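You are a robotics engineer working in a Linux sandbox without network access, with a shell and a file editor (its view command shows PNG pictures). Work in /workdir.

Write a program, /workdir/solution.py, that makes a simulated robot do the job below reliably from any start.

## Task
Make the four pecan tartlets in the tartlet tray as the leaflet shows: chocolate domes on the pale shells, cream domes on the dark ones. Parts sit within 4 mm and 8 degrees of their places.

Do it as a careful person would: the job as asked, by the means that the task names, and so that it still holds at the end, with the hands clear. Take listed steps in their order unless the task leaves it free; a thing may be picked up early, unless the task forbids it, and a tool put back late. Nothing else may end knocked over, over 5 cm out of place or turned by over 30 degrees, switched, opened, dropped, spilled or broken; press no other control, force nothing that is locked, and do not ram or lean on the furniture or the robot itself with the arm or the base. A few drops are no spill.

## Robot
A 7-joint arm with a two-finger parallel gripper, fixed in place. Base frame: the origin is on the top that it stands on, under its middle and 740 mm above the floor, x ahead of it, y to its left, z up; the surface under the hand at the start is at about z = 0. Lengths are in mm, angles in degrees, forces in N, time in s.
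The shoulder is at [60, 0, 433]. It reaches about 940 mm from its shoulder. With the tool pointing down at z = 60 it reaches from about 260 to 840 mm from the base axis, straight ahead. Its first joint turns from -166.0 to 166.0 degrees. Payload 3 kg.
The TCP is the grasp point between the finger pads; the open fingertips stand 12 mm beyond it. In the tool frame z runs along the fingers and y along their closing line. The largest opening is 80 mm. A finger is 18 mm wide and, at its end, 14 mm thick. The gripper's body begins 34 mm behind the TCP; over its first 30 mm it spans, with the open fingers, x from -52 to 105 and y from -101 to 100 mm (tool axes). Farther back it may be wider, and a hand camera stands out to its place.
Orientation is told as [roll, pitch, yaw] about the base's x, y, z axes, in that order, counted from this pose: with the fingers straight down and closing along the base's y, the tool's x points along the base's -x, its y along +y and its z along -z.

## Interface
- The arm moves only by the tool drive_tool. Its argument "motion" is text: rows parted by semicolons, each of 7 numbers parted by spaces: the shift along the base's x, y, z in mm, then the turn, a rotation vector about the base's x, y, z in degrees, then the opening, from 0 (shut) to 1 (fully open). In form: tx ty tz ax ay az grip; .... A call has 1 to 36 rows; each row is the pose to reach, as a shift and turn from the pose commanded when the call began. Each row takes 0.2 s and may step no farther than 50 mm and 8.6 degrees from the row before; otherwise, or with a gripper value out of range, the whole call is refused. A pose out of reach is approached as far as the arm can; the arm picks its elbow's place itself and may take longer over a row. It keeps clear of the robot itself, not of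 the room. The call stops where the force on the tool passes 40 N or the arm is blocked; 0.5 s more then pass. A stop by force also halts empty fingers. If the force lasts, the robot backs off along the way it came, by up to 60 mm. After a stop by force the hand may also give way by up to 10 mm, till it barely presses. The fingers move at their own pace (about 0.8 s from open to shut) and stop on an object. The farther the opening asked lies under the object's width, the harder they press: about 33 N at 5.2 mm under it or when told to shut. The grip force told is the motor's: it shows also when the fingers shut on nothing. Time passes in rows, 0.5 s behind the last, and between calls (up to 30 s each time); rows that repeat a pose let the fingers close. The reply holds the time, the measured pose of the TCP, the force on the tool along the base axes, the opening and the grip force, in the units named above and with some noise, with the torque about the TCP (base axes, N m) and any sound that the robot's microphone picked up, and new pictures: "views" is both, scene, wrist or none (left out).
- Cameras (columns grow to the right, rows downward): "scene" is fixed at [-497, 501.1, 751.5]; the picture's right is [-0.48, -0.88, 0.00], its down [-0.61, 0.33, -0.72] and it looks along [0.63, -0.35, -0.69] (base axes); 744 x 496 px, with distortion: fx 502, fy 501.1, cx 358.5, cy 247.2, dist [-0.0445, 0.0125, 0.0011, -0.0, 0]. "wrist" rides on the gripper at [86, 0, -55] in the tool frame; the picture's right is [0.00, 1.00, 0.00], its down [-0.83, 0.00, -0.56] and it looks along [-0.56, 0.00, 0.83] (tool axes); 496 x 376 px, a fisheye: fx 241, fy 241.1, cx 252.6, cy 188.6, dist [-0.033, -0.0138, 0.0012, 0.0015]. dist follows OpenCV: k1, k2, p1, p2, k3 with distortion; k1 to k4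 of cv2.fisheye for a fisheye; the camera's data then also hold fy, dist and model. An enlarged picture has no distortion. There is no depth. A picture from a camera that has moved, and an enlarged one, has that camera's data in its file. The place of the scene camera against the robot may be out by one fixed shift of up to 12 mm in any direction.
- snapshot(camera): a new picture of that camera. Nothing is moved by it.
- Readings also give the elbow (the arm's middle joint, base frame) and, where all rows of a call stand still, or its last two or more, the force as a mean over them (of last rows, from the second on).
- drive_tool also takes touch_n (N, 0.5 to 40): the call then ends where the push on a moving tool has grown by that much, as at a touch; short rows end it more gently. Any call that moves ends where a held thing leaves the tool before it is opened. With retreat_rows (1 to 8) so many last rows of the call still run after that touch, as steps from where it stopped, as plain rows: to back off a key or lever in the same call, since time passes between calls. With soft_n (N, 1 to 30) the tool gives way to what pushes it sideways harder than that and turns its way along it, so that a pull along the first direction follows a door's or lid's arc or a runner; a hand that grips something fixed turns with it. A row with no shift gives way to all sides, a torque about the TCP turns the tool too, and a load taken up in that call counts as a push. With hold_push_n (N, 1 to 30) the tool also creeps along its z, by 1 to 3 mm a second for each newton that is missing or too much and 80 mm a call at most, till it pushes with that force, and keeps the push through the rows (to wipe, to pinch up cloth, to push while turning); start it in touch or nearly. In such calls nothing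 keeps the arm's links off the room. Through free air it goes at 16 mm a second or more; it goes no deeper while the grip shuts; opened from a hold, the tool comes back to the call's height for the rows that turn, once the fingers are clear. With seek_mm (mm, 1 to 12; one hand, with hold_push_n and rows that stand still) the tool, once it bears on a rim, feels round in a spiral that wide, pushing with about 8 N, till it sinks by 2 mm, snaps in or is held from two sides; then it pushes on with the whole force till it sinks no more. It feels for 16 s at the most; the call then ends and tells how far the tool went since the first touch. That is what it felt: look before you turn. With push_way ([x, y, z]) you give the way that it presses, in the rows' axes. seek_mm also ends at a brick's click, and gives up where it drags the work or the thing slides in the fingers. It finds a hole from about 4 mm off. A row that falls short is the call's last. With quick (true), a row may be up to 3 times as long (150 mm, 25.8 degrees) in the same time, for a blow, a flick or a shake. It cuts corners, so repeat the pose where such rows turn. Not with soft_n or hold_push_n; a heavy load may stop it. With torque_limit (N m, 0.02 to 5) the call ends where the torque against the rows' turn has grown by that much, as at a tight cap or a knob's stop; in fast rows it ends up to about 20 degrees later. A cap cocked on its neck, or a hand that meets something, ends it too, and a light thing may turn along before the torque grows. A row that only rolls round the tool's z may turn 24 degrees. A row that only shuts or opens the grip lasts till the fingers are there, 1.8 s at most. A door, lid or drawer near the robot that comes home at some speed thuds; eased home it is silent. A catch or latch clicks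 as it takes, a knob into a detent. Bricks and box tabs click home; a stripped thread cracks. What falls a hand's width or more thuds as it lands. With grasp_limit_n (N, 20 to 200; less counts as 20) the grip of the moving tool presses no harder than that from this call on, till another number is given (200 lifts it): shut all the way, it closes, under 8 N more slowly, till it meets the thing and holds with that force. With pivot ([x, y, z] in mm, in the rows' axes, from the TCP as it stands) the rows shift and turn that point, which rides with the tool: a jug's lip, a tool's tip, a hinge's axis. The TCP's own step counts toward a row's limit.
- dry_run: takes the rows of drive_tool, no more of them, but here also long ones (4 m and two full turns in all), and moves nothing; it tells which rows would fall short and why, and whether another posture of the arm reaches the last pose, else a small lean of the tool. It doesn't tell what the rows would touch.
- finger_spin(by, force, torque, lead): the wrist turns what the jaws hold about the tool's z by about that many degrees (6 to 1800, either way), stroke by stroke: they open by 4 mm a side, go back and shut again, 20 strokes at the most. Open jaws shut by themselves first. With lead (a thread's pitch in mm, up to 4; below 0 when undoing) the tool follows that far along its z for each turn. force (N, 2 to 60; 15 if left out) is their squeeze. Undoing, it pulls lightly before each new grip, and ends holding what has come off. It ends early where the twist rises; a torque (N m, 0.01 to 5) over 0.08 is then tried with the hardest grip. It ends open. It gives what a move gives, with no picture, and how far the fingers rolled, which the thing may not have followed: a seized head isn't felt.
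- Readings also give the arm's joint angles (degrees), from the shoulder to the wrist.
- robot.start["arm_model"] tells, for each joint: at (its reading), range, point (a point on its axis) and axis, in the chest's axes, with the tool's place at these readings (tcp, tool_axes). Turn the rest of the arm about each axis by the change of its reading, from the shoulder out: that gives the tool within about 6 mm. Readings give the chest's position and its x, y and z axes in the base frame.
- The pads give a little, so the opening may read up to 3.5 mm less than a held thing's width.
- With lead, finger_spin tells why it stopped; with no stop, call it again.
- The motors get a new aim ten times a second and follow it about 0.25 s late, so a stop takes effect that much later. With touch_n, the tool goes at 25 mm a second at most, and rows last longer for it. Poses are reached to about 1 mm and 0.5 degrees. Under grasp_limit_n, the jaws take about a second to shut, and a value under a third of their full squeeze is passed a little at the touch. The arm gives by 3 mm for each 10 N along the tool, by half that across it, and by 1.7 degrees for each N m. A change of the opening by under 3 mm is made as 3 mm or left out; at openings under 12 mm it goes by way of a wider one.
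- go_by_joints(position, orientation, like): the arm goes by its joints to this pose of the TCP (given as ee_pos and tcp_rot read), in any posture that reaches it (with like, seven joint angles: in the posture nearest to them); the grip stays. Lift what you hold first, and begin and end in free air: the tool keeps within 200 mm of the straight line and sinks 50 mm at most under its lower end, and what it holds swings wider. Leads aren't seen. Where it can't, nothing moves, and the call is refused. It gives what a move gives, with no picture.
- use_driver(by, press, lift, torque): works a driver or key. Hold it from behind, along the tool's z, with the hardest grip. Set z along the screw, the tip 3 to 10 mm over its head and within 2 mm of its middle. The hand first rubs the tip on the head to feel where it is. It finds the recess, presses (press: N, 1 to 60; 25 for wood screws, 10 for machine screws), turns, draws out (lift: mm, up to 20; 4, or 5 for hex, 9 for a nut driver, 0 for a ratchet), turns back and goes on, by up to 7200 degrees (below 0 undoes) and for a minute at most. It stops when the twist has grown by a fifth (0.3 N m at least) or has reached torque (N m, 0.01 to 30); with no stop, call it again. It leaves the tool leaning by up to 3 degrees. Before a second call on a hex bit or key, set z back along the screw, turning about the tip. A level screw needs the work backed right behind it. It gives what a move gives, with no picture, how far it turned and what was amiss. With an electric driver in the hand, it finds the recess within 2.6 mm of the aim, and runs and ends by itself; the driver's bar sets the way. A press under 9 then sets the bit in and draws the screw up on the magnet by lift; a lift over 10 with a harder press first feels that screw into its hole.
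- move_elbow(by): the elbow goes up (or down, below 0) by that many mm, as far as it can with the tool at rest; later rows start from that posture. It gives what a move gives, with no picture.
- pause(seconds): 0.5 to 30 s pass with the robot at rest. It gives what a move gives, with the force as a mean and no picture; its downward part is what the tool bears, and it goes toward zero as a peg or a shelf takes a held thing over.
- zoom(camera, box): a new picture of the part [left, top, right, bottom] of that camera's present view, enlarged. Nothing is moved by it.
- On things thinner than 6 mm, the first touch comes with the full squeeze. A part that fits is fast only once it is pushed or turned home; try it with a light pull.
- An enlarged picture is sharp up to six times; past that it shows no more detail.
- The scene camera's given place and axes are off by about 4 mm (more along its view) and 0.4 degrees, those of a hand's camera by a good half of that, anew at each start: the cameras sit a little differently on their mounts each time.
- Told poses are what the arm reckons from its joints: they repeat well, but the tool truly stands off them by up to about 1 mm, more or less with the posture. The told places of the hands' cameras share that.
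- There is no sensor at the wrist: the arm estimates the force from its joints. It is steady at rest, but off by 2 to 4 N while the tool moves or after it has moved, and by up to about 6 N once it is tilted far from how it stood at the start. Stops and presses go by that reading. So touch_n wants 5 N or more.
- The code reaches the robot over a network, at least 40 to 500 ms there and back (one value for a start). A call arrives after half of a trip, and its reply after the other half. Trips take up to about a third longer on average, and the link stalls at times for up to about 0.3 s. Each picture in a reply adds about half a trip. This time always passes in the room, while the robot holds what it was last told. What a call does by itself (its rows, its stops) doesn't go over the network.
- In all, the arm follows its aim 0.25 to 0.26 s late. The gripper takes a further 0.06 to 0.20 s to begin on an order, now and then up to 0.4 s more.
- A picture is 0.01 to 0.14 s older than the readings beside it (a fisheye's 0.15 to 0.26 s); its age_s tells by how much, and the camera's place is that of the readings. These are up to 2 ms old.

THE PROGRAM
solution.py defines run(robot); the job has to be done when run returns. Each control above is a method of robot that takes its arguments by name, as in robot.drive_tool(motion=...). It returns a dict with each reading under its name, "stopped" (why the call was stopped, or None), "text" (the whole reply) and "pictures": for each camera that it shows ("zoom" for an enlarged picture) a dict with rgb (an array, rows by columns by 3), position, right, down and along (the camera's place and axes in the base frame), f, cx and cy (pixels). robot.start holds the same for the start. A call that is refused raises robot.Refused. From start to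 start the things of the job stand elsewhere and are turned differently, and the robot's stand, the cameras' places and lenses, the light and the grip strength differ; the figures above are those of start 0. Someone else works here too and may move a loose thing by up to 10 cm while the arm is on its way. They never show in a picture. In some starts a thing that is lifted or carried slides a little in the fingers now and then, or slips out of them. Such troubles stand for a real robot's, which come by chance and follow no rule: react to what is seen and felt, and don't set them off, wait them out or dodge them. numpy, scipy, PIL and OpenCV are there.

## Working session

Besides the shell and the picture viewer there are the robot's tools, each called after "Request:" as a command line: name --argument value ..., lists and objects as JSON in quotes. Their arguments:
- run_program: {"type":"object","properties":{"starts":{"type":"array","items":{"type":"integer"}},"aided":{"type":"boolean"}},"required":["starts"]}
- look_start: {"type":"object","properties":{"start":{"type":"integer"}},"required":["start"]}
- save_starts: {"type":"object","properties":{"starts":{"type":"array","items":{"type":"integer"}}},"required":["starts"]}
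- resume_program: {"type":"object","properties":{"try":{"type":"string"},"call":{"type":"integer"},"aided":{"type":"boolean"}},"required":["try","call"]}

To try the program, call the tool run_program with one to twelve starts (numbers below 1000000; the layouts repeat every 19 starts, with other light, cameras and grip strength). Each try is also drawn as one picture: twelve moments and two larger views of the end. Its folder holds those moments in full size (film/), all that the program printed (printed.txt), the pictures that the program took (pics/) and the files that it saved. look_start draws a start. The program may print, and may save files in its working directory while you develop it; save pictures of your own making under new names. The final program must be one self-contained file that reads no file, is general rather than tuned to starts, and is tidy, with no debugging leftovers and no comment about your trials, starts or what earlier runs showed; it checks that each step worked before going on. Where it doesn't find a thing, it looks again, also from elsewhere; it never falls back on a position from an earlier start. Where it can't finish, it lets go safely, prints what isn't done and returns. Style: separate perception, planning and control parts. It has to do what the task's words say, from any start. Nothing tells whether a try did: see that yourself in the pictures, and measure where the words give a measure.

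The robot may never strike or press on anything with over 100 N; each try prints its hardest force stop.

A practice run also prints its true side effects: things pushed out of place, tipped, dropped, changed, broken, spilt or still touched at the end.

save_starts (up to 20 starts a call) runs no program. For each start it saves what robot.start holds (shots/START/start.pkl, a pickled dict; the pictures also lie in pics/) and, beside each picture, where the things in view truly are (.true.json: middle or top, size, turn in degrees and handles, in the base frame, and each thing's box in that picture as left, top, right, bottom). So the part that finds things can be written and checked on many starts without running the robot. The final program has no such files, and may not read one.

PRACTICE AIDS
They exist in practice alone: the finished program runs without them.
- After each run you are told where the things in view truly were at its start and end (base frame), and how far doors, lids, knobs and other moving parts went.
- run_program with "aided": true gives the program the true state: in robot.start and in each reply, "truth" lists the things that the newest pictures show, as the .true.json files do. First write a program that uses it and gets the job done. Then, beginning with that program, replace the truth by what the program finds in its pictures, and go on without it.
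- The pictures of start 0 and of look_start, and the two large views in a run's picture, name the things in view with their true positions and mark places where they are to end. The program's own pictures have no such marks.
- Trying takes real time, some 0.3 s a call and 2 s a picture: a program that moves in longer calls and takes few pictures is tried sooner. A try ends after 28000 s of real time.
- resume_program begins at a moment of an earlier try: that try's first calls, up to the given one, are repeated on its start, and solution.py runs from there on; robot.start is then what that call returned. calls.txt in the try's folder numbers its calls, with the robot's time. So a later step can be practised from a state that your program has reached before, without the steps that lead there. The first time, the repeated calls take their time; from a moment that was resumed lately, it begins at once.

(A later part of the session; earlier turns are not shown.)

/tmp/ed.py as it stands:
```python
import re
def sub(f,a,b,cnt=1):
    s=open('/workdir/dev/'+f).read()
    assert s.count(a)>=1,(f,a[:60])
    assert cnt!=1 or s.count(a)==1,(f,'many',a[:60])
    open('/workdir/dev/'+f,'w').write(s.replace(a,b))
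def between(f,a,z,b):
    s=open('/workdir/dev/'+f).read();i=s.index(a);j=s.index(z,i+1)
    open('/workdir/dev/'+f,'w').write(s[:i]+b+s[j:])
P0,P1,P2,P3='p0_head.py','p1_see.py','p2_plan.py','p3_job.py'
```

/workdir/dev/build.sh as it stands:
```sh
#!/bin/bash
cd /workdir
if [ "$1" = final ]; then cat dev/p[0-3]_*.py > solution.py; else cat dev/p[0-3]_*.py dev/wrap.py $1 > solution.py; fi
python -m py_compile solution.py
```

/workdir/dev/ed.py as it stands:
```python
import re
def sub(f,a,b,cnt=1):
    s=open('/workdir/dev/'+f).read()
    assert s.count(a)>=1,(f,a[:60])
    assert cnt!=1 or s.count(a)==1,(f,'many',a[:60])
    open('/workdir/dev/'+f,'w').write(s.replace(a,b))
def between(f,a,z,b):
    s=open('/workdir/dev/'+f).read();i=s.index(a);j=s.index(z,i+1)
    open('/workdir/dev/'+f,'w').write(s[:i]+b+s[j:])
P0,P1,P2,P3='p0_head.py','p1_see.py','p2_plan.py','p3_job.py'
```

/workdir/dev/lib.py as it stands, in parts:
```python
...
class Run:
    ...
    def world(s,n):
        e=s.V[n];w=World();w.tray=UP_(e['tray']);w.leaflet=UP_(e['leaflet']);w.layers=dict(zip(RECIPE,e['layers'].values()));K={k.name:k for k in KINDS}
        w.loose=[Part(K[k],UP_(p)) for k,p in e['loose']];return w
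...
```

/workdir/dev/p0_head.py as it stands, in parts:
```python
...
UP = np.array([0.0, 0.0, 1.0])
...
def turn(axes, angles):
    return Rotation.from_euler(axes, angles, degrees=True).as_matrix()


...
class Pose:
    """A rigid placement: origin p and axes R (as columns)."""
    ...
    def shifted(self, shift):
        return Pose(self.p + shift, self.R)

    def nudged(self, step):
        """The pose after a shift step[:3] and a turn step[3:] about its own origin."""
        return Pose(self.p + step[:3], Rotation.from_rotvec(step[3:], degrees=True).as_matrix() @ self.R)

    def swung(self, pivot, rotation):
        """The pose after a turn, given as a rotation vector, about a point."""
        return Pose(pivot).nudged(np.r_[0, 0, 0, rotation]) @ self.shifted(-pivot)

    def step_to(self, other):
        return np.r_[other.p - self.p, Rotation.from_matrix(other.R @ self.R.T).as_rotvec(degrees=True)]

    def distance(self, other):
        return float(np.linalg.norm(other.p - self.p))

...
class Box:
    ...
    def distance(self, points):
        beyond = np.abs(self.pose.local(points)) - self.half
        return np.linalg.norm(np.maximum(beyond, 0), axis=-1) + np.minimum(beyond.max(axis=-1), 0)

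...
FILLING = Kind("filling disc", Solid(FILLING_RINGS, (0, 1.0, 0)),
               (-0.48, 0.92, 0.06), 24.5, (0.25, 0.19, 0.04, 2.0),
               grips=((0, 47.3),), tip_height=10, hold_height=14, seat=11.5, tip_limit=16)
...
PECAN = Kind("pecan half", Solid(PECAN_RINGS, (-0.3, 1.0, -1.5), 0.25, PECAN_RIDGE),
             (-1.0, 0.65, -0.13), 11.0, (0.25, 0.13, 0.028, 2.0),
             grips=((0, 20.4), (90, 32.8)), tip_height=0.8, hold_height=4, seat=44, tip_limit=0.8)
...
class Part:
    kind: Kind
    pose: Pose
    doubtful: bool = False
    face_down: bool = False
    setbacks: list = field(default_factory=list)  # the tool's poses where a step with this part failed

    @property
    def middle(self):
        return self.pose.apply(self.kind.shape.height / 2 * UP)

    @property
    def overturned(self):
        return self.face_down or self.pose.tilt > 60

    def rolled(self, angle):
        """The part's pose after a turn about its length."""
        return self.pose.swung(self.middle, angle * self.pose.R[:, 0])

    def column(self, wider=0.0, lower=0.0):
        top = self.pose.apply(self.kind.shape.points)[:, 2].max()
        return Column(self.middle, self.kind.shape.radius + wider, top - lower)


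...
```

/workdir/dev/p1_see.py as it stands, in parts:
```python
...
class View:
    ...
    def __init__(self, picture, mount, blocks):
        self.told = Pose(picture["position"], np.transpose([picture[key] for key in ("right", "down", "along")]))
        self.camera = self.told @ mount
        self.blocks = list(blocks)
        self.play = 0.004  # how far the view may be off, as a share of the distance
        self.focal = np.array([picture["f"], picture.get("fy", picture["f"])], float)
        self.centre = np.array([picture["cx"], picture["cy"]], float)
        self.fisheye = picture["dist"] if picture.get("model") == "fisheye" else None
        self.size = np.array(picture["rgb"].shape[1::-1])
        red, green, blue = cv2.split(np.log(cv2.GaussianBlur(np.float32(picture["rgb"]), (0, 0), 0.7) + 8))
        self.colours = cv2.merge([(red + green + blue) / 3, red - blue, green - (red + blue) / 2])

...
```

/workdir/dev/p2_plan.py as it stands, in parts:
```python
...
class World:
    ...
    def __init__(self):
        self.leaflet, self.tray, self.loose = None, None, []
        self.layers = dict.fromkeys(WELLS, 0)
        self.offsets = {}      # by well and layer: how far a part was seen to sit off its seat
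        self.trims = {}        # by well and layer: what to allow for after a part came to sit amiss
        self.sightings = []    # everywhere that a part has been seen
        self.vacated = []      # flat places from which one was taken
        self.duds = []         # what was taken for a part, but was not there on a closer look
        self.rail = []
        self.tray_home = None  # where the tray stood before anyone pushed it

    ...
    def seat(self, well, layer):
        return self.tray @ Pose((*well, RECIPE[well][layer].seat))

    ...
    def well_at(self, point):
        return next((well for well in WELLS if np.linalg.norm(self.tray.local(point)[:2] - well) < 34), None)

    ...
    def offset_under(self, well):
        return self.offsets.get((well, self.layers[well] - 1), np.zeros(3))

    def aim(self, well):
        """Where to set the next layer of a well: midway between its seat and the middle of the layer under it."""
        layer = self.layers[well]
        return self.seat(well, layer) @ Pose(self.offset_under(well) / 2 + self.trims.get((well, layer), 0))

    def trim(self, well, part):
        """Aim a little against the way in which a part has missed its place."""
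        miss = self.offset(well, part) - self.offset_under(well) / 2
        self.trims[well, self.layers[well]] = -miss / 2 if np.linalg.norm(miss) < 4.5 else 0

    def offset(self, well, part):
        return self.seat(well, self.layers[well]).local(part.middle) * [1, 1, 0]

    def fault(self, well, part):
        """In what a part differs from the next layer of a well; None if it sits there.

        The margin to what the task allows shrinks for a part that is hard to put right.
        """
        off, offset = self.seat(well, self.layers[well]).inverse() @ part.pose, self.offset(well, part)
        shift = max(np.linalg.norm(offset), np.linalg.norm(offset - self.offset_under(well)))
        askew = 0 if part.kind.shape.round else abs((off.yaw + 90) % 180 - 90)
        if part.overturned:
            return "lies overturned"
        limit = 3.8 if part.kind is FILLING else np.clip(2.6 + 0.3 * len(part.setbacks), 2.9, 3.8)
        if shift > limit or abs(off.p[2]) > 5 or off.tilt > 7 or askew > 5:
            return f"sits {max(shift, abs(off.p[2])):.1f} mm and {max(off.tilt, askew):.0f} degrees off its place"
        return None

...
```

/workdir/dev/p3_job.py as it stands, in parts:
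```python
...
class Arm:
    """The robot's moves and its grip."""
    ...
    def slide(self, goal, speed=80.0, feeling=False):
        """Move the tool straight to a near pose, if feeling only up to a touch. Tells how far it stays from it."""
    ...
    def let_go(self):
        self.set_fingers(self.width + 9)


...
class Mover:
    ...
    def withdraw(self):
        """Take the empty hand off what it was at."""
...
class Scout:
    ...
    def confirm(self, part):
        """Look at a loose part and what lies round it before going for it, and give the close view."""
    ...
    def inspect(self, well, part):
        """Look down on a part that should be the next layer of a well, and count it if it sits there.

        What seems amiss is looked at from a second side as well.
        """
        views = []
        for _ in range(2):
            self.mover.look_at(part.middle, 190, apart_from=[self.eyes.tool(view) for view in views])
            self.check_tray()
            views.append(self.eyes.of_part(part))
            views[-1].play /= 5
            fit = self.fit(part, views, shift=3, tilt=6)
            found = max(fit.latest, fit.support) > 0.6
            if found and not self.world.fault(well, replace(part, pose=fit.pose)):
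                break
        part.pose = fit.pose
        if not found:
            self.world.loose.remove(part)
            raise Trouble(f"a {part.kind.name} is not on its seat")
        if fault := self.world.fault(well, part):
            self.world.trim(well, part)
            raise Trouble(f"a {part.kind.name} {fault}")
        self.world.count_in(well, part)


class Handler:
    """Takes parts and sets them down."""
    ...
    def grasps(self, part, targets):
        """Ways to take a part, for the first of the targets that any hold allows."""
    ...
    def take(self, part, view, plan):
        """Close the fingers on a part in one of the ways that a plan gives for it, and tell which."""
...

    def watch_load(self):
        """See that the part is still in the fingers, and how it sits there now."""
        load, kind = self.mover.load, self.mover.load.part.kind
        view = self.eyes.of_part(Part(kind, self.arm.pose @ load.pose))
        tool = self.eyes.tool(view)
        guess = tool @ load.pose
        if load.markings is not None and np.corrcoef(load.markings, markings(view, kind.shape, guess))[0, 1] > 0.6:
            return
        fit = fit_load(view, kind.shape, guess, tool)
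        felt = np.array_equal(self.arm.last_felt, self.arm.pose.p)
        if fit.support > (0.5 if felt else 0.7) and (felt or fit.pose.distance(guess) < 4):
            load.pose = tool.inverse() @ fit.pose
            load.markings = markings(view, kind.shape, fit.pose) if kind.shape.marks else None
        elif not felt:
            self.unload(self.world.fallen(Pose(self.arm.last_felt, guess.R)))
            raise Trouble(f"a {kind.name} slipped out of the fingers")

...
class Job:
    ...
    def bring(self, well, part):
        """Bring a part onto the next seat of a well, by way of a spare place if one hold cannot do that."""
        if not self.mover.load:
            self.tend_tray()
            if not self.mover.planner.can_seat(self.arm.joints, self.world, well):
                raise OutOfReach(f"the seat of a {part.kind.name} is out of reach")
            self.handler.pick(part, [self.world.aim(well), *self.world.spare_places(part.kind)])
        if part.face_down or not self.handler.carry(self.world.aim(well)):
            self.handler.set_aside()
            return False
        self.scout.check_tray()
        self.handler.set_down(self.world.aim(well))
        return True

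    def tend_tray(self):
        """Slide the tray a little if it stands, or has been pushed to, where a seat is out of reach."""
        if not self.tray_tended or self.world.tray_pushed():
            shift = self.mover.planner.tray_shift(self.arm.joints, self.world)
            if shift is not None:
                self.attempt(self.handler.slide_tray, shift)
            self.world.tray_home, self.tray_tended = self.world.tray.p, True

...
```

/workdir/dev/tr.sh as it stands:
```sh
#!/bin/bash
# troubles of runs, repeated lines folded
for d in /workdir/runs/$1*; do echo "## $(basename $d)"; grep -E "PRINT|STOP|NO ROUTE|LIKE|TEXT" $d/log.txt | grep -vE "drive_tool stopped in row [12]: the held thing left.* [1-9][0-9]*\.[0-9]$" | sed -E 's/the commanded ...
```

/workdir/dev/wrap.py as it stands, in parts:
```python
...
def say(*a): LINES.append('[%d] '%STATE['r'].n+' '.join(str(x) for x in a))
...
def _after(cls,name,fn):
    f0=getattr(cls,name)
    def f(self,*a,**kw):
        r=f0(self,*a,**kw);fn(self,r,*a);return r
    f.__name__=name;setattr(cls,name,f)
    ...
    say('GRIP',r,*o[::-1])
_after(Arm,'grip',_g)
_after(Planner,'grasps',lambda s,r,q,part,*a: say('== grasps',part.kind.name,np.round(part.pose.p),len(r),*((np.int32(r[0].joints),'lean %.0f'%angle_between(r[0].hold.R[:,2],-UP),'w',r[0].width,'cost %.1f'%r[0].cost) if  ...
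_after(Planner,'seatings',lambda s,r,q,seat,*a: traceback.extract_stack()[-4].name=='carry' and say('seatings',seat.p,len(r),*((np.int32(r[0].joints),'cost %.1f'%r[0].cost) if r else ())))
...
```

```bash
cd /workdir/dev; python - <<'E'
from ed import *
sub(P1,"""        self.centre = np.array([picture["cx"], picture["cy"]], float)
        self.fisheye = picture["dist"] if picture.get("model") == "fisheye" else None
""","""        self.fisheye = picture["dist"] if picture.get("model") == "fisheye" else None
        origin = 0.0 if self.fisheye is None else 0.55  # the fisheye's pixels are counted from their corners
        self.centre = np.array([picture["cx"], picture["cy"]]) - origin
""")
sub(P0,"""    face_down: bool = False
""","""    face_down: bool = False
    correction: np.ndarray = None                 # the small shift and turn that it needs where it sits
""")
sub(P2,"        self.trims = {}        # by well and layer: what to allow for after a part came to sit amiss\n","")
between(P2,"        layer = self.layers[well]\n        return self.seat(well, layer) @ Pose(self.offset_under","    def offset(self, well, part):",
'''        return self.seat(well, self.layers[well]) @ Pose(self.offset_under(well) / 2)

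    def correction(self, well, part):
        """The level shift and turn that put right a part on a tartlet's flat top; None if that takes more."""
        aim = self.aim(well)
        yaw = 0 if part.kind.shape.round else (aim.yaw - part.pose.yaw + 90) % 180 - 90
        if self.layers[well] < 2 or part.overturned or part.pose.tilt > 1 or part.pose.distance(aim) > 6 or abs(yaw) > 12:
            return None
        return np.r_[(aim.p - part.pose.p)[:2], 0, 0, 0, yaw]

''')
sub(P2,"""        limit = 3.8 if part.kind is FILLING else np.clip(2.6 + 0.3 * len(part.setbacks), 2.9, 3.8)
""","""        limit = min((2.9, 3.8, 2.4, 2.4)[self.layers[well]] + 0.25 * len(part.setbacks), 3.8)
""")
sub(P3,"            self.world.trim(well, part)\n","            part.correction = self.world.correction(well, part)\n")
sub(P3,'''    def watch_load(self):''','''    def nudge(self, part, target):
        """Lift a part just off its seat, and shift it by the correction that it was seen to need."""
        correction, part.correction = part.correction, None
        self.take(part, self.scout.confirm(part), lambda part: self.grasps(part, [target]))
        start = self.arm.pose
        goal = start.swung(part.middle, correction[3:]).shifted(correction[:3])
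        for pose in (start.shifted(3 * UP), goal.shifted(3 * UP), goal.shifted(0.5 * UP)):
            self.arm.slide(pose, speed=10, feeling=True)
        self.arm.let_go()
        part.pose = part.pose.nudged(correction)
        self.mover.withdraw()

    def watch_load(self):''')
sub(P3,'''        if not self.mover.load:
            self.tend_tray()
''','''        if part.correction is not None:
            self.handler.nudge(part, self.world.aim(well))
            return True
        if not self.mover.load:
            self.tend_tray()
''')
sub('wrap.py',"_after(Arm,'grip',_g)","_after(Arm,'grip',_g)\n_after(World,'correction',lambda s,r,*a: say('CORRECTION',r))")
E
grep -n "trim" p?_*.py; sed -n '/def bring/,/def recover/p' p3_job.py
```

```text
    def bring(self, well, part):
        """Bring a part onto the next seat of a well, by way of a spare place if one hold cannot do that."""
        if part.correction is not None:
            self.handler.nudge(part, self.world.aim(well))
            return True
        if not self.mover.load:
            self.tend_tray()
            if not self.mover.planner.can_seat(self.arm.joints, self.world, well):
                raise OutOfReach(f"the seat of a {part.kind.name} is out of reach")
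            self.handler.pick(part, [self.world.aim(well), *self.world.spare_places(part.kind)])
        if part.face_down or not self.handler.carry(self.world.aim(well)):
            self.handler.set_aside()
            return False
        self.scout.check_tray()
        self.handler.set_down(self.world.aim(well))
        return True

    def tend_tray(self):
        """Slide the tray a little if it stands, or has been pushed to, where a seat is out of reach."""
        if not self.tray_tended or self.world.tray_pushed():
            shift = self.mover.planner.tray_shift(self.arm.joints, self.world)
            if shift is not None:
                self.attempt(self.handler.slide_tray, shift)
            self.world.tray_home, self.tray_tended = self.world.tray.p, True

    def add_layer(self, well, part):
        """A part that sits in its well a little amiss and cannot be taken again is left as it is."""
        in_well = not self.mover.load and self.world.well_at(part.middle) == well
        try:
            if in_well and not self.world.fault(well, part) or self.bring(well, part):
                self.scout.inspect(well, part)
        except OutOfReach:
            if not in_well or self.mover.load or part.overturned or part.pose.distance(self.world.aim(well)) > 8:
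                raise
            print(f"left as it is: a {part.kind.name}", self.world.fault(well, part) or "that could not be inspected")
            self.world.count_in(well, part)

    def recover(self, part):
```

```bash
cd /workdir/dev; python - <<'E'
from ed import *
sub(P3,'''        if part.correction is not None:
            self.handler.nudge(part, self.world.aim(well))
            return True
''','')
sub(P3,'''            if in_well and not self.world.fault(well, part) or self.bring(well, part):
                self.scout.inspect(well, part)
''','''            if in_well and correction is not None:
                self.handler.nudge(part, correction, self.world.aim(well))
            elif (not in_well or self.world.fault(well, part)) and not self.bring(well, part):
                return
            self.scout.inspect(well, part)
''')
sub(P3,'''        in_well = not self.mover.load and self.world.well_at(part.middle) == well
''','''        in_well = not self.mover.load and self.world.well_at(part.middle) == well
        correction, part.correction = part.correction, None
''')
sub(P3,'''    def nudge(self, part, target):''','''    def nudge(self, part, correction, target):''')
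sub(P3,'''        correction, part.correction = part.correction, None
        self.take(''','''        self.take(''')
sub('wrap.py',"_after(Arm,'grip',_g)","""_after(Arm,'grip',_g)
_sl0=Arm.slide
def _sl(s,goal,*a,**kw):
    r=_sl0(s,goal,*a,**kw)
    if traceback.extract_stack()[-2].name=='nudge': say('nudge left',s.pose.step_to(goal),'F',s.squeeze)
    return r
Arm.slide=_sl""")
E
cat > x_nudge.py <<'E'

_sd0=Handler.set_down
_rng=np.random.default_rng(int(time.time()))
def _sd(s,target,leeway=4.0):
    L=s.mover.load
    if L.part.kind.seat>20 and leeway==4.0 and not L.part.setbacks:
        target=target.nudged(np.r_[turn('z',_rng.uniform(0,360))[:,0]*_rng.uniform(2.8,4.5),0,0,_rng.uniform(-8,8)*(L.part.kind is PECAN)])
    return _sd0(s,target,leeway)
Handler.set_down=_sd
E
cd ..; dev/build.sh dev/x_nudge.py
```

```text
(no output)
```

Request:
run_program --starts '[101,35,61]' --aided true

```text
start 101: the program ran to its end; ended at 1324 s after 1165 calls; force stops 0; side effects: none; picture: runs/048_start101/film.png
truly, at the start (base frame, mm): tartlet tray middle [272.0, 222.0, 8.0], turned -89.0 degrees; plain tartlet shell middle [160.0, 606.0, 15.0], turned -132.0 degrees; pecan filling disc middle [282.0, 582.0, 14.0], turned 60.0 degrees; chocolate dome middle [335.0, -98.0, 13.0], turned -44.0 degrees; pecan half middle [189.0, 2.0, 19.0], turned -87.0 degrees; cocoa tartlet shell middle [218.0, 391.0, 16.0], turned -81.0 degrees; pecan filling disc middle [146.0, 500.0, 11.0], turned 91.0 degrees; bourbon cream dome middle [262.0, -191.0, 15.0], turned -88.0 degrees; pecan half middle [188.0, -73.0, 19.0], turned -95.0 degrees; cocoa tartlet shell middle [406.0, 629.0, 10.0], turned -104.0 degrees; pecan filling disc middle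 [347.0, 487.0, 14.0], turned -95.0 degrees; pecan half middle [187.0, -147.0, 19.0], turned -87.0 degrees; plain tartlet shell middle [101.0, 288.0, 10.0], turned -94.0 degrees; pecan filling disc middle [393.0, 721.0, 8.0], turned 41.0 degrees; chocolate dome middle [238.0, -267.0, 15.0], turned -180.0 degrees; pecan half middle [185.0, -222.0, 19.0], turned -95.0 degrees
truly, at the end (base frame, mm): tartlet tray middle [272.0, 222.0, 8.0], turned -89.0 degrees; plain tartlet shell middle [328.0, 177.0, 17.0], turned -103.0 degrees; pecan filling disc middle [330.0, 177.0, 19.0], turned 60.0 degrees; chocolate dome middle [329.0, 177.0, 35.0], turned -65.0 degrees; pecan half middle [239.0, 176.0, 49.0], turned -89.0 degrees; cocoa tartlet shell middle [238.0, 176.0, 17.0], turned -4.0 degrees; pecan filling disc middle [238.0, 265.0, 19.0], turned 122.0 degrees; bourbon cream dome middle [239.0, 176.0, 35.0], turned -7.0 degrees; pecan half middle [238.0, 267.0, 49.0], turned -88.0 degrees; cocoa tartlet shell middle [492.0, 585.0, 10.0], turned -103.0 degrees; pecan filling disc middle [238.0, 176.0, 19.0], turned 68.0 degrees; pecan half middle [242.0, -105.0, 11.0], turned -63.0 degrees; plain tartlet shell middle [237.0, 265.0, 17.0], turned -108.0 degrees; pecan filling disc middle [393.0, 721.0, 8.0], turned 41.0 degrees; chocolate dome middle [238.0, 266.0, 35.0], turned -131.0 degrees; pecan half middle [329.0, 178.0, 49.0], turned 91.0 degrees
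TRUE - 1.3 1.4 0.9 | - 1.6 1.6 0.9 | - 1.0 0.9 0.5 | - 0.2y0 1.0y1 0.5y0
calls 1165 real 642 cpu 93 layers [0, 4, 4, 4] troubles 9

start 35: the program ran to its end; ended at 1177 s after 957 calls; force stops 0; side effects: none; picture: runs/048_start35/film.png
truly, at the start (base frame, mm): tartlet tray middle [232.0, 123.0, 8.0], turned -87.0 degrees; plain tartlet shell middle [279.0, 280.0, 16.0], turned 178.0 degrees; pecan filling disc middle [149.0, 546.0, 11.0], turned -17.0 degrees; chocolate dome middle [360.0, -28.0, 12.0], turned 167.0 degrees; pecan half middle [202.0, -69.0, 19.0], turned -88.0 degrees; cocoa tartlet shell middle [215.0, 459.0, 16.0], turned 26.0 degrees; pecan filling disc middle [47.0, 573.0, 8.0], turned -153.0 degrees; bourbon cream dome middle [429.0, 9.0, 9.0], turned 17.0 degrees; pecan half middle [200.0, -144.0, 19.0], turned -96.0 degrees; cocoa tartlet shell middle [108.0, 374.0, 10.0], turned 101.0 degrees; pecan filling disc middle [432.0, 536.0, 8.0], turned 153.0 degrees; bourbon cream dome middle [262.0, -375.0, 12.0], turned 166.0 degrees; pecan half middle [198.0, -218.0, 19.0], turned -88.0 degrees; plain tartlet shell middle [432.0, 657.0, 10.0], turned -102.0 degrees; pecan filling disc middle [429.0, 163.0, 8.0], turned 36.0 degrees; chocolate dome middle [439.0, -178.0, 9.0], turned 118.0 degrees
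truly, at the end (base frame, mm): tartlet tray middle [232.0, 123.0, 8.0], turned -87.0 degrees; plain tartlet shell middle [194.0, 166.0, 17.0], turned -126.0 degrees; pecan filling disc middle [199.0, 77.0, 19.0], turned -17.0 degrees; chocolate dome middle [195.0, 167.0, 35.0], turned -152.0 degrees; pecan half middle [195.0, 168.0, 49.0], turned -88.0 degrees; cocoa tartlet shell middle [287.0, 170.0, 17.0], turned -1.0 degrees; pecan filling disc middle [288.0, 81.0, 19.0], turned -10.0 degrees; bourbon cream dome middle [198.0, 78.0, 35.0], turned -117.0 degrees; pecan half middle [199.0, 77.0, 49.0], turned -87.0 degrees; cocoa tartlet shell middle [199.0, 77.0, 17.0], turned 147.0 degrees; pecan filling disc middle [286.0, 170.0, 19.0], turned 132.0 degrees; bourbon cream dome middle [286.0, 170.0, 35.0], turned 94.0 degrees; pecan half middle [286.0, 170.0, 49.0], turned -87.0 degrees; plain tartlet shell middle [288.0, 80.0, 17.0], turned -46.0 degrees; pecan filling disc middle [195.0, 166.0, 19.0], turned -91.0 degrees; chocolate dome middle [287.0, 80.0, 35.0], turned -54.0 degrees
TRUE 1.7 2.5 1.7 1.6 | 1.0 2.3 0.7 1.6 | 1.0 3.4 1.1 3.0 | 1.0y0 18.1y1 2.0y1 1.6y0
calls 957 real 571 cpu 64 layers [4, 4, 4, 4] troubles 9

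start 61: the program ran to its end; ended at 1009 s after 852 calls; force stops 0; side effects: none; picture: runs/048_start61/film.png
truly, at the start (base frame, mm): tartlet tray middle [367.0, -36.0, 8.0], turned 45.0 degrees; plain tartlet shell middle [734.0, 104.0, 10.0], turned 41.0 degrees; pecan filling disc middle [331.0, 282.0, 8.0], turned -178.0 degrees; chocolate dome middle [208.0, -413.0, 9.0], turned 143.0 degrees; pecan half middle [192.0, -107.0, 19.0], turned -132.0 degrees; cocoa tartlet shell middle [589.0, 16.0, 10.0], turned -117.0 degrees; pecan filling disc middle [642.0, 344.0, 14.0], turned -96.0 degrees; bourbon cream dome middle [169.0, -333.0, 14.0], turned 130.0 degrees; pecan half middle [139.0, -159.0, 19.0], turned -140.0 degrees; cocoa tartlet shell middle [237.0, 91.0, 10.0], turned 142.0 degrees; pecan filling disc middle [456.0, 277.0, 8.0], turned -46.0 degrees; bourbon cream dome middle [10.0, -393.0, 9.0], turned 157.0 degrees; pecan half middle [85.0, -211.0, 19.0], turned -132.0 degrees; plain tartlet shell middle [733.0, 281.0, 14.0], turned 137.0 degrees; pecan filling disc middle [595.0, 243.0, 14.0], turned -12.0 degrees; chocolate dome middle [242.0, -270.0, 13.0], turned 33.0 degrees
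truly, at the end (base frame, mm): tartlet tray middle [367.0, -36.0, 8.0], turned 45.0 degrees; plain tartlet shell middle [358.0, -91.0, 17.0], turned 122.0 degrees; pecan filling disc middle [296.0, -28.0, 19.0], turned -50.0 degrees; chocolate dome middle [360.0, 34.0, 35.0], turned -119.0 degrees; pecan half middle [295.0, -28.0, 49.0], turned -135.0 degrees; cocoa tartlet shell middle [423.0, -28.0, 17.0], turned -169.0 degrees; pecan filling disc middle [424.0, -28.0, 19.0], turned -88.0 degrees; bourbon cream dome middle [296.0, -28.0, 35.0], turned -18.0 degrees; pecan half middle [359.0, -92.0, 49.0], turned -135.0 degrees; cocoa tartlet shell middle [296.0, -29.0, 17.0], turned 124.0 degrees; pecan filling disc middle [359.0, -91.0, 19.0], turned -54.0 degrees; bourbon cream dome middle [424.0, -29.0, 35.0], turned -64.0 degrees; pecan half middle [360.0, 34.0, 49.0], turned 45.0 degrees; plain tartlet shell middle [359.0, 36.0, 17.0], turned -108.0 degrees; pecan filling disc middle [360.0, 37.0, 19.0], turned 43.0 degrees; chocolate dome middle [358.0, -92.0, 35.0], turned 33.0 degrees
TRUE 0.9 0.6 1.5 0.3 | 0.5 1.8 0.9 1.2 | 0.5 1.6 1.2 1.4 | 0.6y0 1.6y0 0.3y0 -
calls 852 real 507 cpu 60 layers [4, 4, 4, 4] troubles 8
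```

```bash
cd /workdir; dev/tr.sh 048 150 22; grep -nE "SURVEY|grasps dark|locate" runs/048_start101/log.txt | head -24 | cut -c1-170; grep -E "CORRECTION|nudge left|inspect" runs/048_start35/log.txt | awk -F'[][]' '$2>330' | cut -c1-170 | head -60
```

```text
## 048_start101
[146] PRINT a dark shell is not where it was seen
[759] PRINT a cream dome sits 5.1 mm and 0 degrees off its place
[804] PRINT a chocolate dome slipped out of the fingers
[849] PRINT a chocolate dome sits 4.7 mm and 0 degrees off its place
[948] PRINT a pecan half sits 4.3 mm and 1 degrees off its place
[1021] PRINT a pecan half sits 3.1 mm and 3 degrees off its place
[1070] STOP go_by_joints the held thing left the tool; [234.2, -105.9, 58.6] [1.1, 2.0, 1.6] 0.0
[1070] LIKE [ 16.  33.   1. 146. -20.  45.  -7.] [-29.7, 31.5, -4.8, 154.2, 24.7, 38.6, -9.7]
[1074] PRINT a pecan half slipped out of the fingers
[1121] PRINT a pecan half sits 3.0 mm and 1 degrees off its place
[1165] PRINT not done at the well (-45, 56): dark shell, filling disc, cream dome, pecan half
## 048_start35
[81] PRINT a dark shell is not where it was seen
[206] LIKE [ 54.  37. -27. 150. -29. -10.  77.] [51.9, 36.3, -21.4, 151.1, -6.0, -10.3, 57.2]
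[207] LIKE [ 58.  38. -30. 150. -21. -10.  91.] [56.0, 37.2, -22.5, 151.1, 5.3, -10.5, 68.6]
[221] LIKE [ 41.  32. -10. 153. -25. -10.   0.] [42.7, 33.0, -13.9, 151.6, -39.4, -10.4, 13.1]
[423] PRINT a chocolate dome sits 4.5 mm and 0 degrees off its place
[490] PRINT a cream dome sits 4.0 mm and 0 degrees off its place
[569] PRINT a cream dome sits 3.7 mm and 0 degrees off its place
[634] PRINT a chocolate dome sits 4.0 mm and 0 degrees off its place
[700] PRINT a pecan half sits 4.0 mm and 0 degrees off its place
[769] PRINT a pecan half sits 5.1 mm and 0 degrees off its place
[840] PRINT a pecan half sits 4.2 mm and 5 degrees off its place
[908] PRINT a pecan half sits 5.6 mm and 4 degrees off its place
## 048_start61
[353] PRINT a cream dome sits 3.6 mm and 0 degrees off its place
[414] PRINT a chocolate dome sits 3.8 mm and 0 degrees off its place
[479] PRINT a chocolate dome sits 5.7 mm and 0 degrees off its place
[542] PRINT a cream dome sits 4.5 mm and 0 degrees off its place
[606] PRINT a pecan half sits 4.1 mm and 4 degrees off its place
[673] PRINT a pecan half sits 2.9 mm and 8 degrees off its place
[735] PRINT a pecan half sits 4.3 mm and 4 degrees off its place
[809] PRINT a pecan half sits 4.8 mm and 2 degrees off its place
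1:[19] SURVEY tray [272.6 223.7   0. ] -88.8 mount [0. 0. 0.] loose 16
4:[38] locate 1 sup 0.96/0.96 at [218.4 390.6   7.3] tilt 1.6 d 4.4/1.6 err [ 0.5 -0.2  0.8] T 0  
5:[38] == grasps dark shell [218. 391.   6.] 908 [ 47  35   7 144 -46  -4 -19] lean 8 w 57 cost 2.9
6:[42] locate 2 sup 0.96/0.96 at [218.6 390.4   6.9] tilt 1.2 d 0.9/1.2 err [ 0.6 -0.4  0.4] T 0  
7:[44] locate 3 sup 0.97/0.96 at [218.6 390.4   6.7] tilt 1.2 d 0.7/1.2 err [ 0.5 -0.5  0.2] T 0  
15:[71] locate 1 sup 0.90/0.90 at [100.9 288.3   3.3] tilt 0.9 d 0.6/0.9 err [-0.   0.2  2.8] T 0  
17:[74] locate 2 sup 0.98/0.99 at [101.3 288.8   1. ] tilt 1.0 d 1.2/1.0 err [0.2 0.7 0.5] T 0  
18:[76] locate 3 sup 0.97/0.94 at [101.2 288.9   0.9] tilt 1.0 d 0.9/1.0 err [0.2 0.7 0.4] T 0  
26:[111] locate 1 sup 0.94/0.94 at [161.5 606.    5.7] tilt 9.4 d 4.1/9.4 err [-0.1  0.   0.1] T 13  
28:[114] locate 2 sup 0.99/1.00 at [163.  605.8   6.7] tilt 14.2 d 1.9/4.8 err [ 0.7 -0.2  1. ] T 13  
29:[116] locate 3 sup 0.99/0.98 at [163.2 606.    6.8] tilt 14.7 d 0.2/0.6 err [0.8 0.  1. ] T 13  
37:[143] locate 1 sup 0.93/0.93 at [406.3 628.9   2.9] tilt 1.3 d 0.6/1.3 err [ 0.1 -0.2  2.4] T 0  
38:[143] == grasps dark shell [406. 629.   0.] 443 [  61   61    0   77    0   40 -110] lean 0 w 57 cost 1.6
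39:[146] locate 2 sup 0.55/0.18 at [403.8 628.8   3.4] tilt 8.7 d 4.1/8.7 
113:[621] locate 1 sup 1.00/1.00 at [347.6 486.9   6.9] tilt 0.7 d 3.9/0.7 err [ 0.5 -0.1  0.4] T 0  
115:[624] locate 2 sup 0.98/0.97 at [347.2 486.9   7.1] tilt 0.7 d 1.1/0.7 err [ 0.2 -0.   0.6] T 0  
116:[626] locate 3 sup 0.97/0.96 at [347.2 486.8   6.9] tilt 0.9 d 0.9/0.9 err [ 0.3 -0.1  0.4] T 0  
124:[660] locate 1 sup 1.00/1.00 at [147.7 499.9   4.1] tilt 7.2 d 1.5/7.2 err [ 0.7 -0.1  0.5] T 9  
126:[663] locate 2 sup 0.98/0.97 at [148.2 499.7   4.4] tilt 10.0 d 0.6/2.8 err [ 0.9 -0.3  0.8] T 9  
127:[665] locate 3 sup 0.85/0.58 at [148.2 499.6   4.3] tilt 10.2 d 0.2/0.2 err [ 0.8 -0.4  0.7] T 9  
135:[691] locate 1 sup 1.00/1.00 at [282.1 581.9   7. ] tilt 0.4 d 4.0/0.4 err [ 0.1 -0.2  0.5] T 0  
137:[694] locate 2 sup 0.97/0.95 at [282.4 581.9   7. ] tilt 0.8 d 1.1/0.8 err [ 0.3 -0.2  0.5] T 0  
138:[696] locate 3 sup 0.97/0.96 at [282.4 581.9   7. ] tilt 1.0 d 1.0/1.0 err [ 0.3 -0.2  0.5] T 0  
146:[724] locate 1 sup 1.00/1.00 at [ 262.3 -191.7    6.5] tilt 0.8 d 3.6/0.8 err [ 0.2 -0.6  0.5] T 0  
[356] inspect 1 sup 1.00/1.00 at [288.2  80.9  12.6] tilt 1.1 d 1.4/1.1 err [ 0.2 -0.   1.1] T 0  off [-0.6 -2.1  1.1]  filling disc (45, 56) 
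[419] inspect 1 sup 1.00/1.00 at [196.8 170.8  28.4] tilt 6.4 d 2.6/6.4 err [0.3 1.7 2.3] T 0  off [-4.6  2.   2.3]  chocolate dome (-45, -34) 
[423] inspect 2 sup 0.95/0.93 at [197.2 171.5  27.8] tilt 1.3 d 2.4/1.3 err [0.  1.4 1.8] T 0  off [-4.2  1.4  1.8]  chocolate dome (-45, -34) 
[423] CORRECTION [-1.6 -4.2  0.   0.   0.   0. ]
[443] nudge left [ 0.  -0.1  0.5  0.   0.   0. ] F 2.6
[444] nudge left [-0.3 -0.2 -0.2  0.   0.   0. ] F 2.1
[445] nudge left [-0.2 -0.2 -0.3  0.   0.   0. ] F 3.3
[452] inspect 1 sup 1.00/1.00 at [194.8 167.3  27. ] tilt 1.8 d 1.3/1.8 err [-0.   0.5  1. ] T 0  off [-0.5 -0.6  1. ]  chocolate dome (-45, -34) 
[486] inspect 1 sup 1.00/1.00 at [200.4  74.4  26.9] tilt 0.7 d 1.2/0.7 err [0.4 0.5 0.9] T 0  off [2.3 0.5 0.9]  cream dome (45, -34) 
[490] inspect 2 sup 1.00/1.00 at [200.6  74.5  27.4] tilt 1.0 d 1.6/1.0 err [0.7 0.6 1.4] T 0  off [2.5 0.5 1.4]  cream dome (45, -34) 
[490] CORRECTION [-1.3  2.9  0.   0.   0.   0. ]
[514] nudge left [ 0.1  0.8 -0.3  0.   0.   0. ] F 2.6
[515] nudge left [-0.5 -0.2  0.1  0.   0.   0. ] F 3.0
[516] nudge left [ 0.6 -0.4 -0.1  0.   0.   0. ] F 2.9
[525] inspect 1 sup 1.00/1.00 at [198.4  78.8  27. ] tilt 0.4 d 2.6/0.4 err [0.4 0.9 1. ] T 0  off [-1.8 -1.3  1. ]  cream dome (45, -34) 
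[565] inspect 1 sup 1.00/1.00 at [287.6 174.   27.2] tilt 0.4 d 1.5/0.4 err [0.6 0.  1.2] T 0  off [-3.   1.7  1.2]  cream dome (-45, 56) 
[569] inspect 2 sup 1.00/1.00 at [287.7 174.3  26.2] tilt 0.9 d 1.1/0.9 err [0.6 0.2 0.2] T 0  off [-3.   1.5  0.2]  cream dome (-45, 56) 
[569] CORRECTION [-2.  -2.9  0.   0.   0.   0. ]
[590] nudge left [ 0.2  0.2 -0.3  0.   0.   0. ] F 2.8
[591] nudge left [-0.3 -0.6 -0.2  0.   0.   0. ] F 2.6
[592] nudge left [-0.1 -0.6  0.6  0.   0.   0. ] F 2.8
[599] inspect 1 sup 1.00/1.00 at [286.  171.6  27.2] tilt 0.7 d 1.3/0.7 err [-0.1  0.6  1.2] T 0  off [-0.4 -0.4  1.2]  cream dome (-45, 56) 
[630] inspect 1 sup 1.00/1.00 at [290.9  83.7  28.2] tilt 1.8 d 2.3/1.8 err [ 1.1 -0.1  2.2] T 0  off [-3.2  1.   2.2]  chocolate dome (45, 56) 
[634] inspect 2 sup 0.99/0.99 at [290.7  84.6  28.2] tilt 7.8 d 2.8/7.8 err [ 1.  -0.6  2.1] T 0  off [-2.9  1.1  2.1]  chocolate dome (45, 56) 
[634] CORRECTION [-2.1 -2.7  0.   0.   0.   0. ]
[651] nudge left [0.2 0.2 0.3 0.  0.  0. ] F 2.4
[652] nudge left [-0.1 -0.8 -0.4  0.   0.   0. ] F 2.4
[653] nudge left [0.1 0.7 0.  0.  0.  0. ] F 2.2
[660] inspect 1 sup 1.00/1.00 at [287.8  80.3  27.2] tilt 4.3 d 1.9/4.3 err [0.4 0.6 1.1] T 0  off [ 0.2 -1.7  1.1]  chocolate dome (45, 56) 
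[696] inspect 1 sup 0.98/0.98 at [196.8 163.6  45. ] tilt 0.8 d 1.1/0.8 err [-0.2  0.7  1. ] T 0 dyaw -0.5 off [3.2 0.9 1. ] yaw -1.0 pecan half (-45, -34) 
[700] inspect 2 sup 0.99/0.99 at [196.4 163.2  43.6] tilt 3.2 d 0.6/3.3 err [-0.6  0.5 -0.4] T 0 dyaw 0.2 off [ 3.3  0.9 -0.4] yaw -0.4 pecan half (-45, -34) 
[700] CORRECTION [-1.3  3.5  0.   0.   0.   0.4]
[721] nudge left [ 0.3  0.  -0.1  0.   0.   0. ] F 1.7
[722] nudge left [-0.5 -0.2  0.2 -0.   0.  -0.1] F 1.5
[723] nudge left [ 0.7 -0.7 -0.7 -0.   0.  -0.1] F 1.9
[730] inspect 1 sup 1.00/1.00 at [194.9 168.6  44.8] tilt 0.7 d 1.9/0.7 err [-0.1  0.6  0.8] T 0 dyaw 0.1 off [-1.8 -0.9  0.8] yaw -0.5 pecan half (-45, -34) 
[765] inspect 1 sup 0.96/0.96 at [200.3  82.   44. ] tilt 0.2 d 0.6/0.4 err [ 0.4  1.  -0. ] T 0 dyaw -0.9 off [-5.   0.6 -0. ] yaw -0.4 pecan half (45, -34) 
[769] inspect 2 sup 0.95/0.96 at [200.4  82.   44.1] tilt 0.2 d 0.7/0.5 err [0.4 1.  0.1] T 0 dyaw -0.9 off [-5.1  0.6  0.1] yaw -0.4 pecan half (45, -34) 
[769] CORRECTION [-1.1 -4.2  0.   0.   0.   0.4]
[793] nudge left [ 0.1  0.1 -0.2  0.   0.   0. ] F 1.0
[794] nudge left [-0.1  0.5 -0.1 -0.   0.  -0.2] F 1.6
[795] nudge left [-0.1 -0.5 -0.3 -0.  -0.   0.3] F 1.8
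[803] inspect 1 sup 1.00/1.00 at [199.5  77.9  44.3] tilt 1.8 d 1.2/1.9 err [0.6 1.  0.3] T 0 dyaw -0.5 off [-1.2 -0.4  0.3] yaw -0.0 pecan half (45, -34) 
[836] inspect 1 sup 1.00/1.00 at [281.8 171.4  44.4] tilt 0.2 d 1.4/0.2 err [-0.2  0.4  0.4] T 0 dyaw -0.2 off [-0.4 -4.1  0.4] yaw 5.3 pecan half (-45, 56) 
[840] inspect 2 sup 1.00/1.00 at [281.8 171.4  44.5] tilt 0.4 d 1.5/0.4 err [-0.2  0.4  0.5] T 0 dyaw -0.2 off [-0.4 -4.2  0.5] yaw 5.2 pecan half (-45, 56) 
[840] CORRECTION [ 4.  -0.1  0.   0.   0.  -5.2]
[861] nudge left [ 0.2 -0.6  0.   0.1  0.   0. ] F 3.6
[862] nudge left [ 0.3  0.2  0.5  0.1  0.  -0.3] F 3.9
[863] nudge left [-0.3 -0.4 -0.4  0.1  0.   0.2] F 3.2
[871] inspect 1 sup 0.97/0.97 at [286.4 171.   44.3] tilt 0.5 d 0.6/0.5 err [0.4 1.  0.3] T 0 dyaw -0.5 off [0.2 0.3 0.3] yaw 0.0 pecan half (-45, 56) 
[903] inspect 1 sup 0.99/0.99 at [285.3  77.7  44.8] tilt 1.9 d 1.2/2.0 off [ 2.7 -4.6  0.8] yaw 3.5 pecan half (45, 56) 
[908] inspect 2 sup 0.97/0.97 at [285.5  77.8  45.3] tilt 1.9 d 1.6/2.0 off [ 2.4 -5.1  1.3] yaw 3.5 pecan half (45, 56) 
[908] CORRECTION [ 4.1  2.5  0.   0.   0.  -3.5]
[929] nudge left [-0.2  0.1  0.3  0.   0.   0. ] F 4.1
[930] nudge left [-0.1 -0.8 -0.7  0.1  0.  -0. ] F 3.7
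[931] nudge left [ 0.4  0.7  0.6  0.1  0.  -0.1] F 3.2
[939] inspect 1 sup 0.99/0.99 at [289.1  79.5  45.1] tilt 2.1 d 1.2/2.1 off [ 1.  -1.4  1.1] yaw -0.0 pecan half (45, 56) 
[943] inspect 1 sup 0.98/0.98 at [286.5 170.9  44.3] tilt 1.4 d 0.5/1.4 err [0.4 0.9 0.3] T 0 dyaw -0.4 off [0.2 0.2 0.3] yaw 0.1 pecan half (-45, 56) 
[947] inspect 1 sup 0.99/0.99 at [289.   79.9  45.1] tilt 0.7 d 2.0/1.0 off [ 1.  -1.3  1.1] yaw -0.7 pecan half (45, 56) 
[951] inspect 1 sup 1.00/1.00 at [194.4 168.6  44.8] tilt 1.6 d 2.7/1.7 err [-0.7  0.7  0.8] T 0 dyaw 0.0 off [-1.9 -1.1  0.8] yaw -0.6 pecan half (-45, -34) 
```

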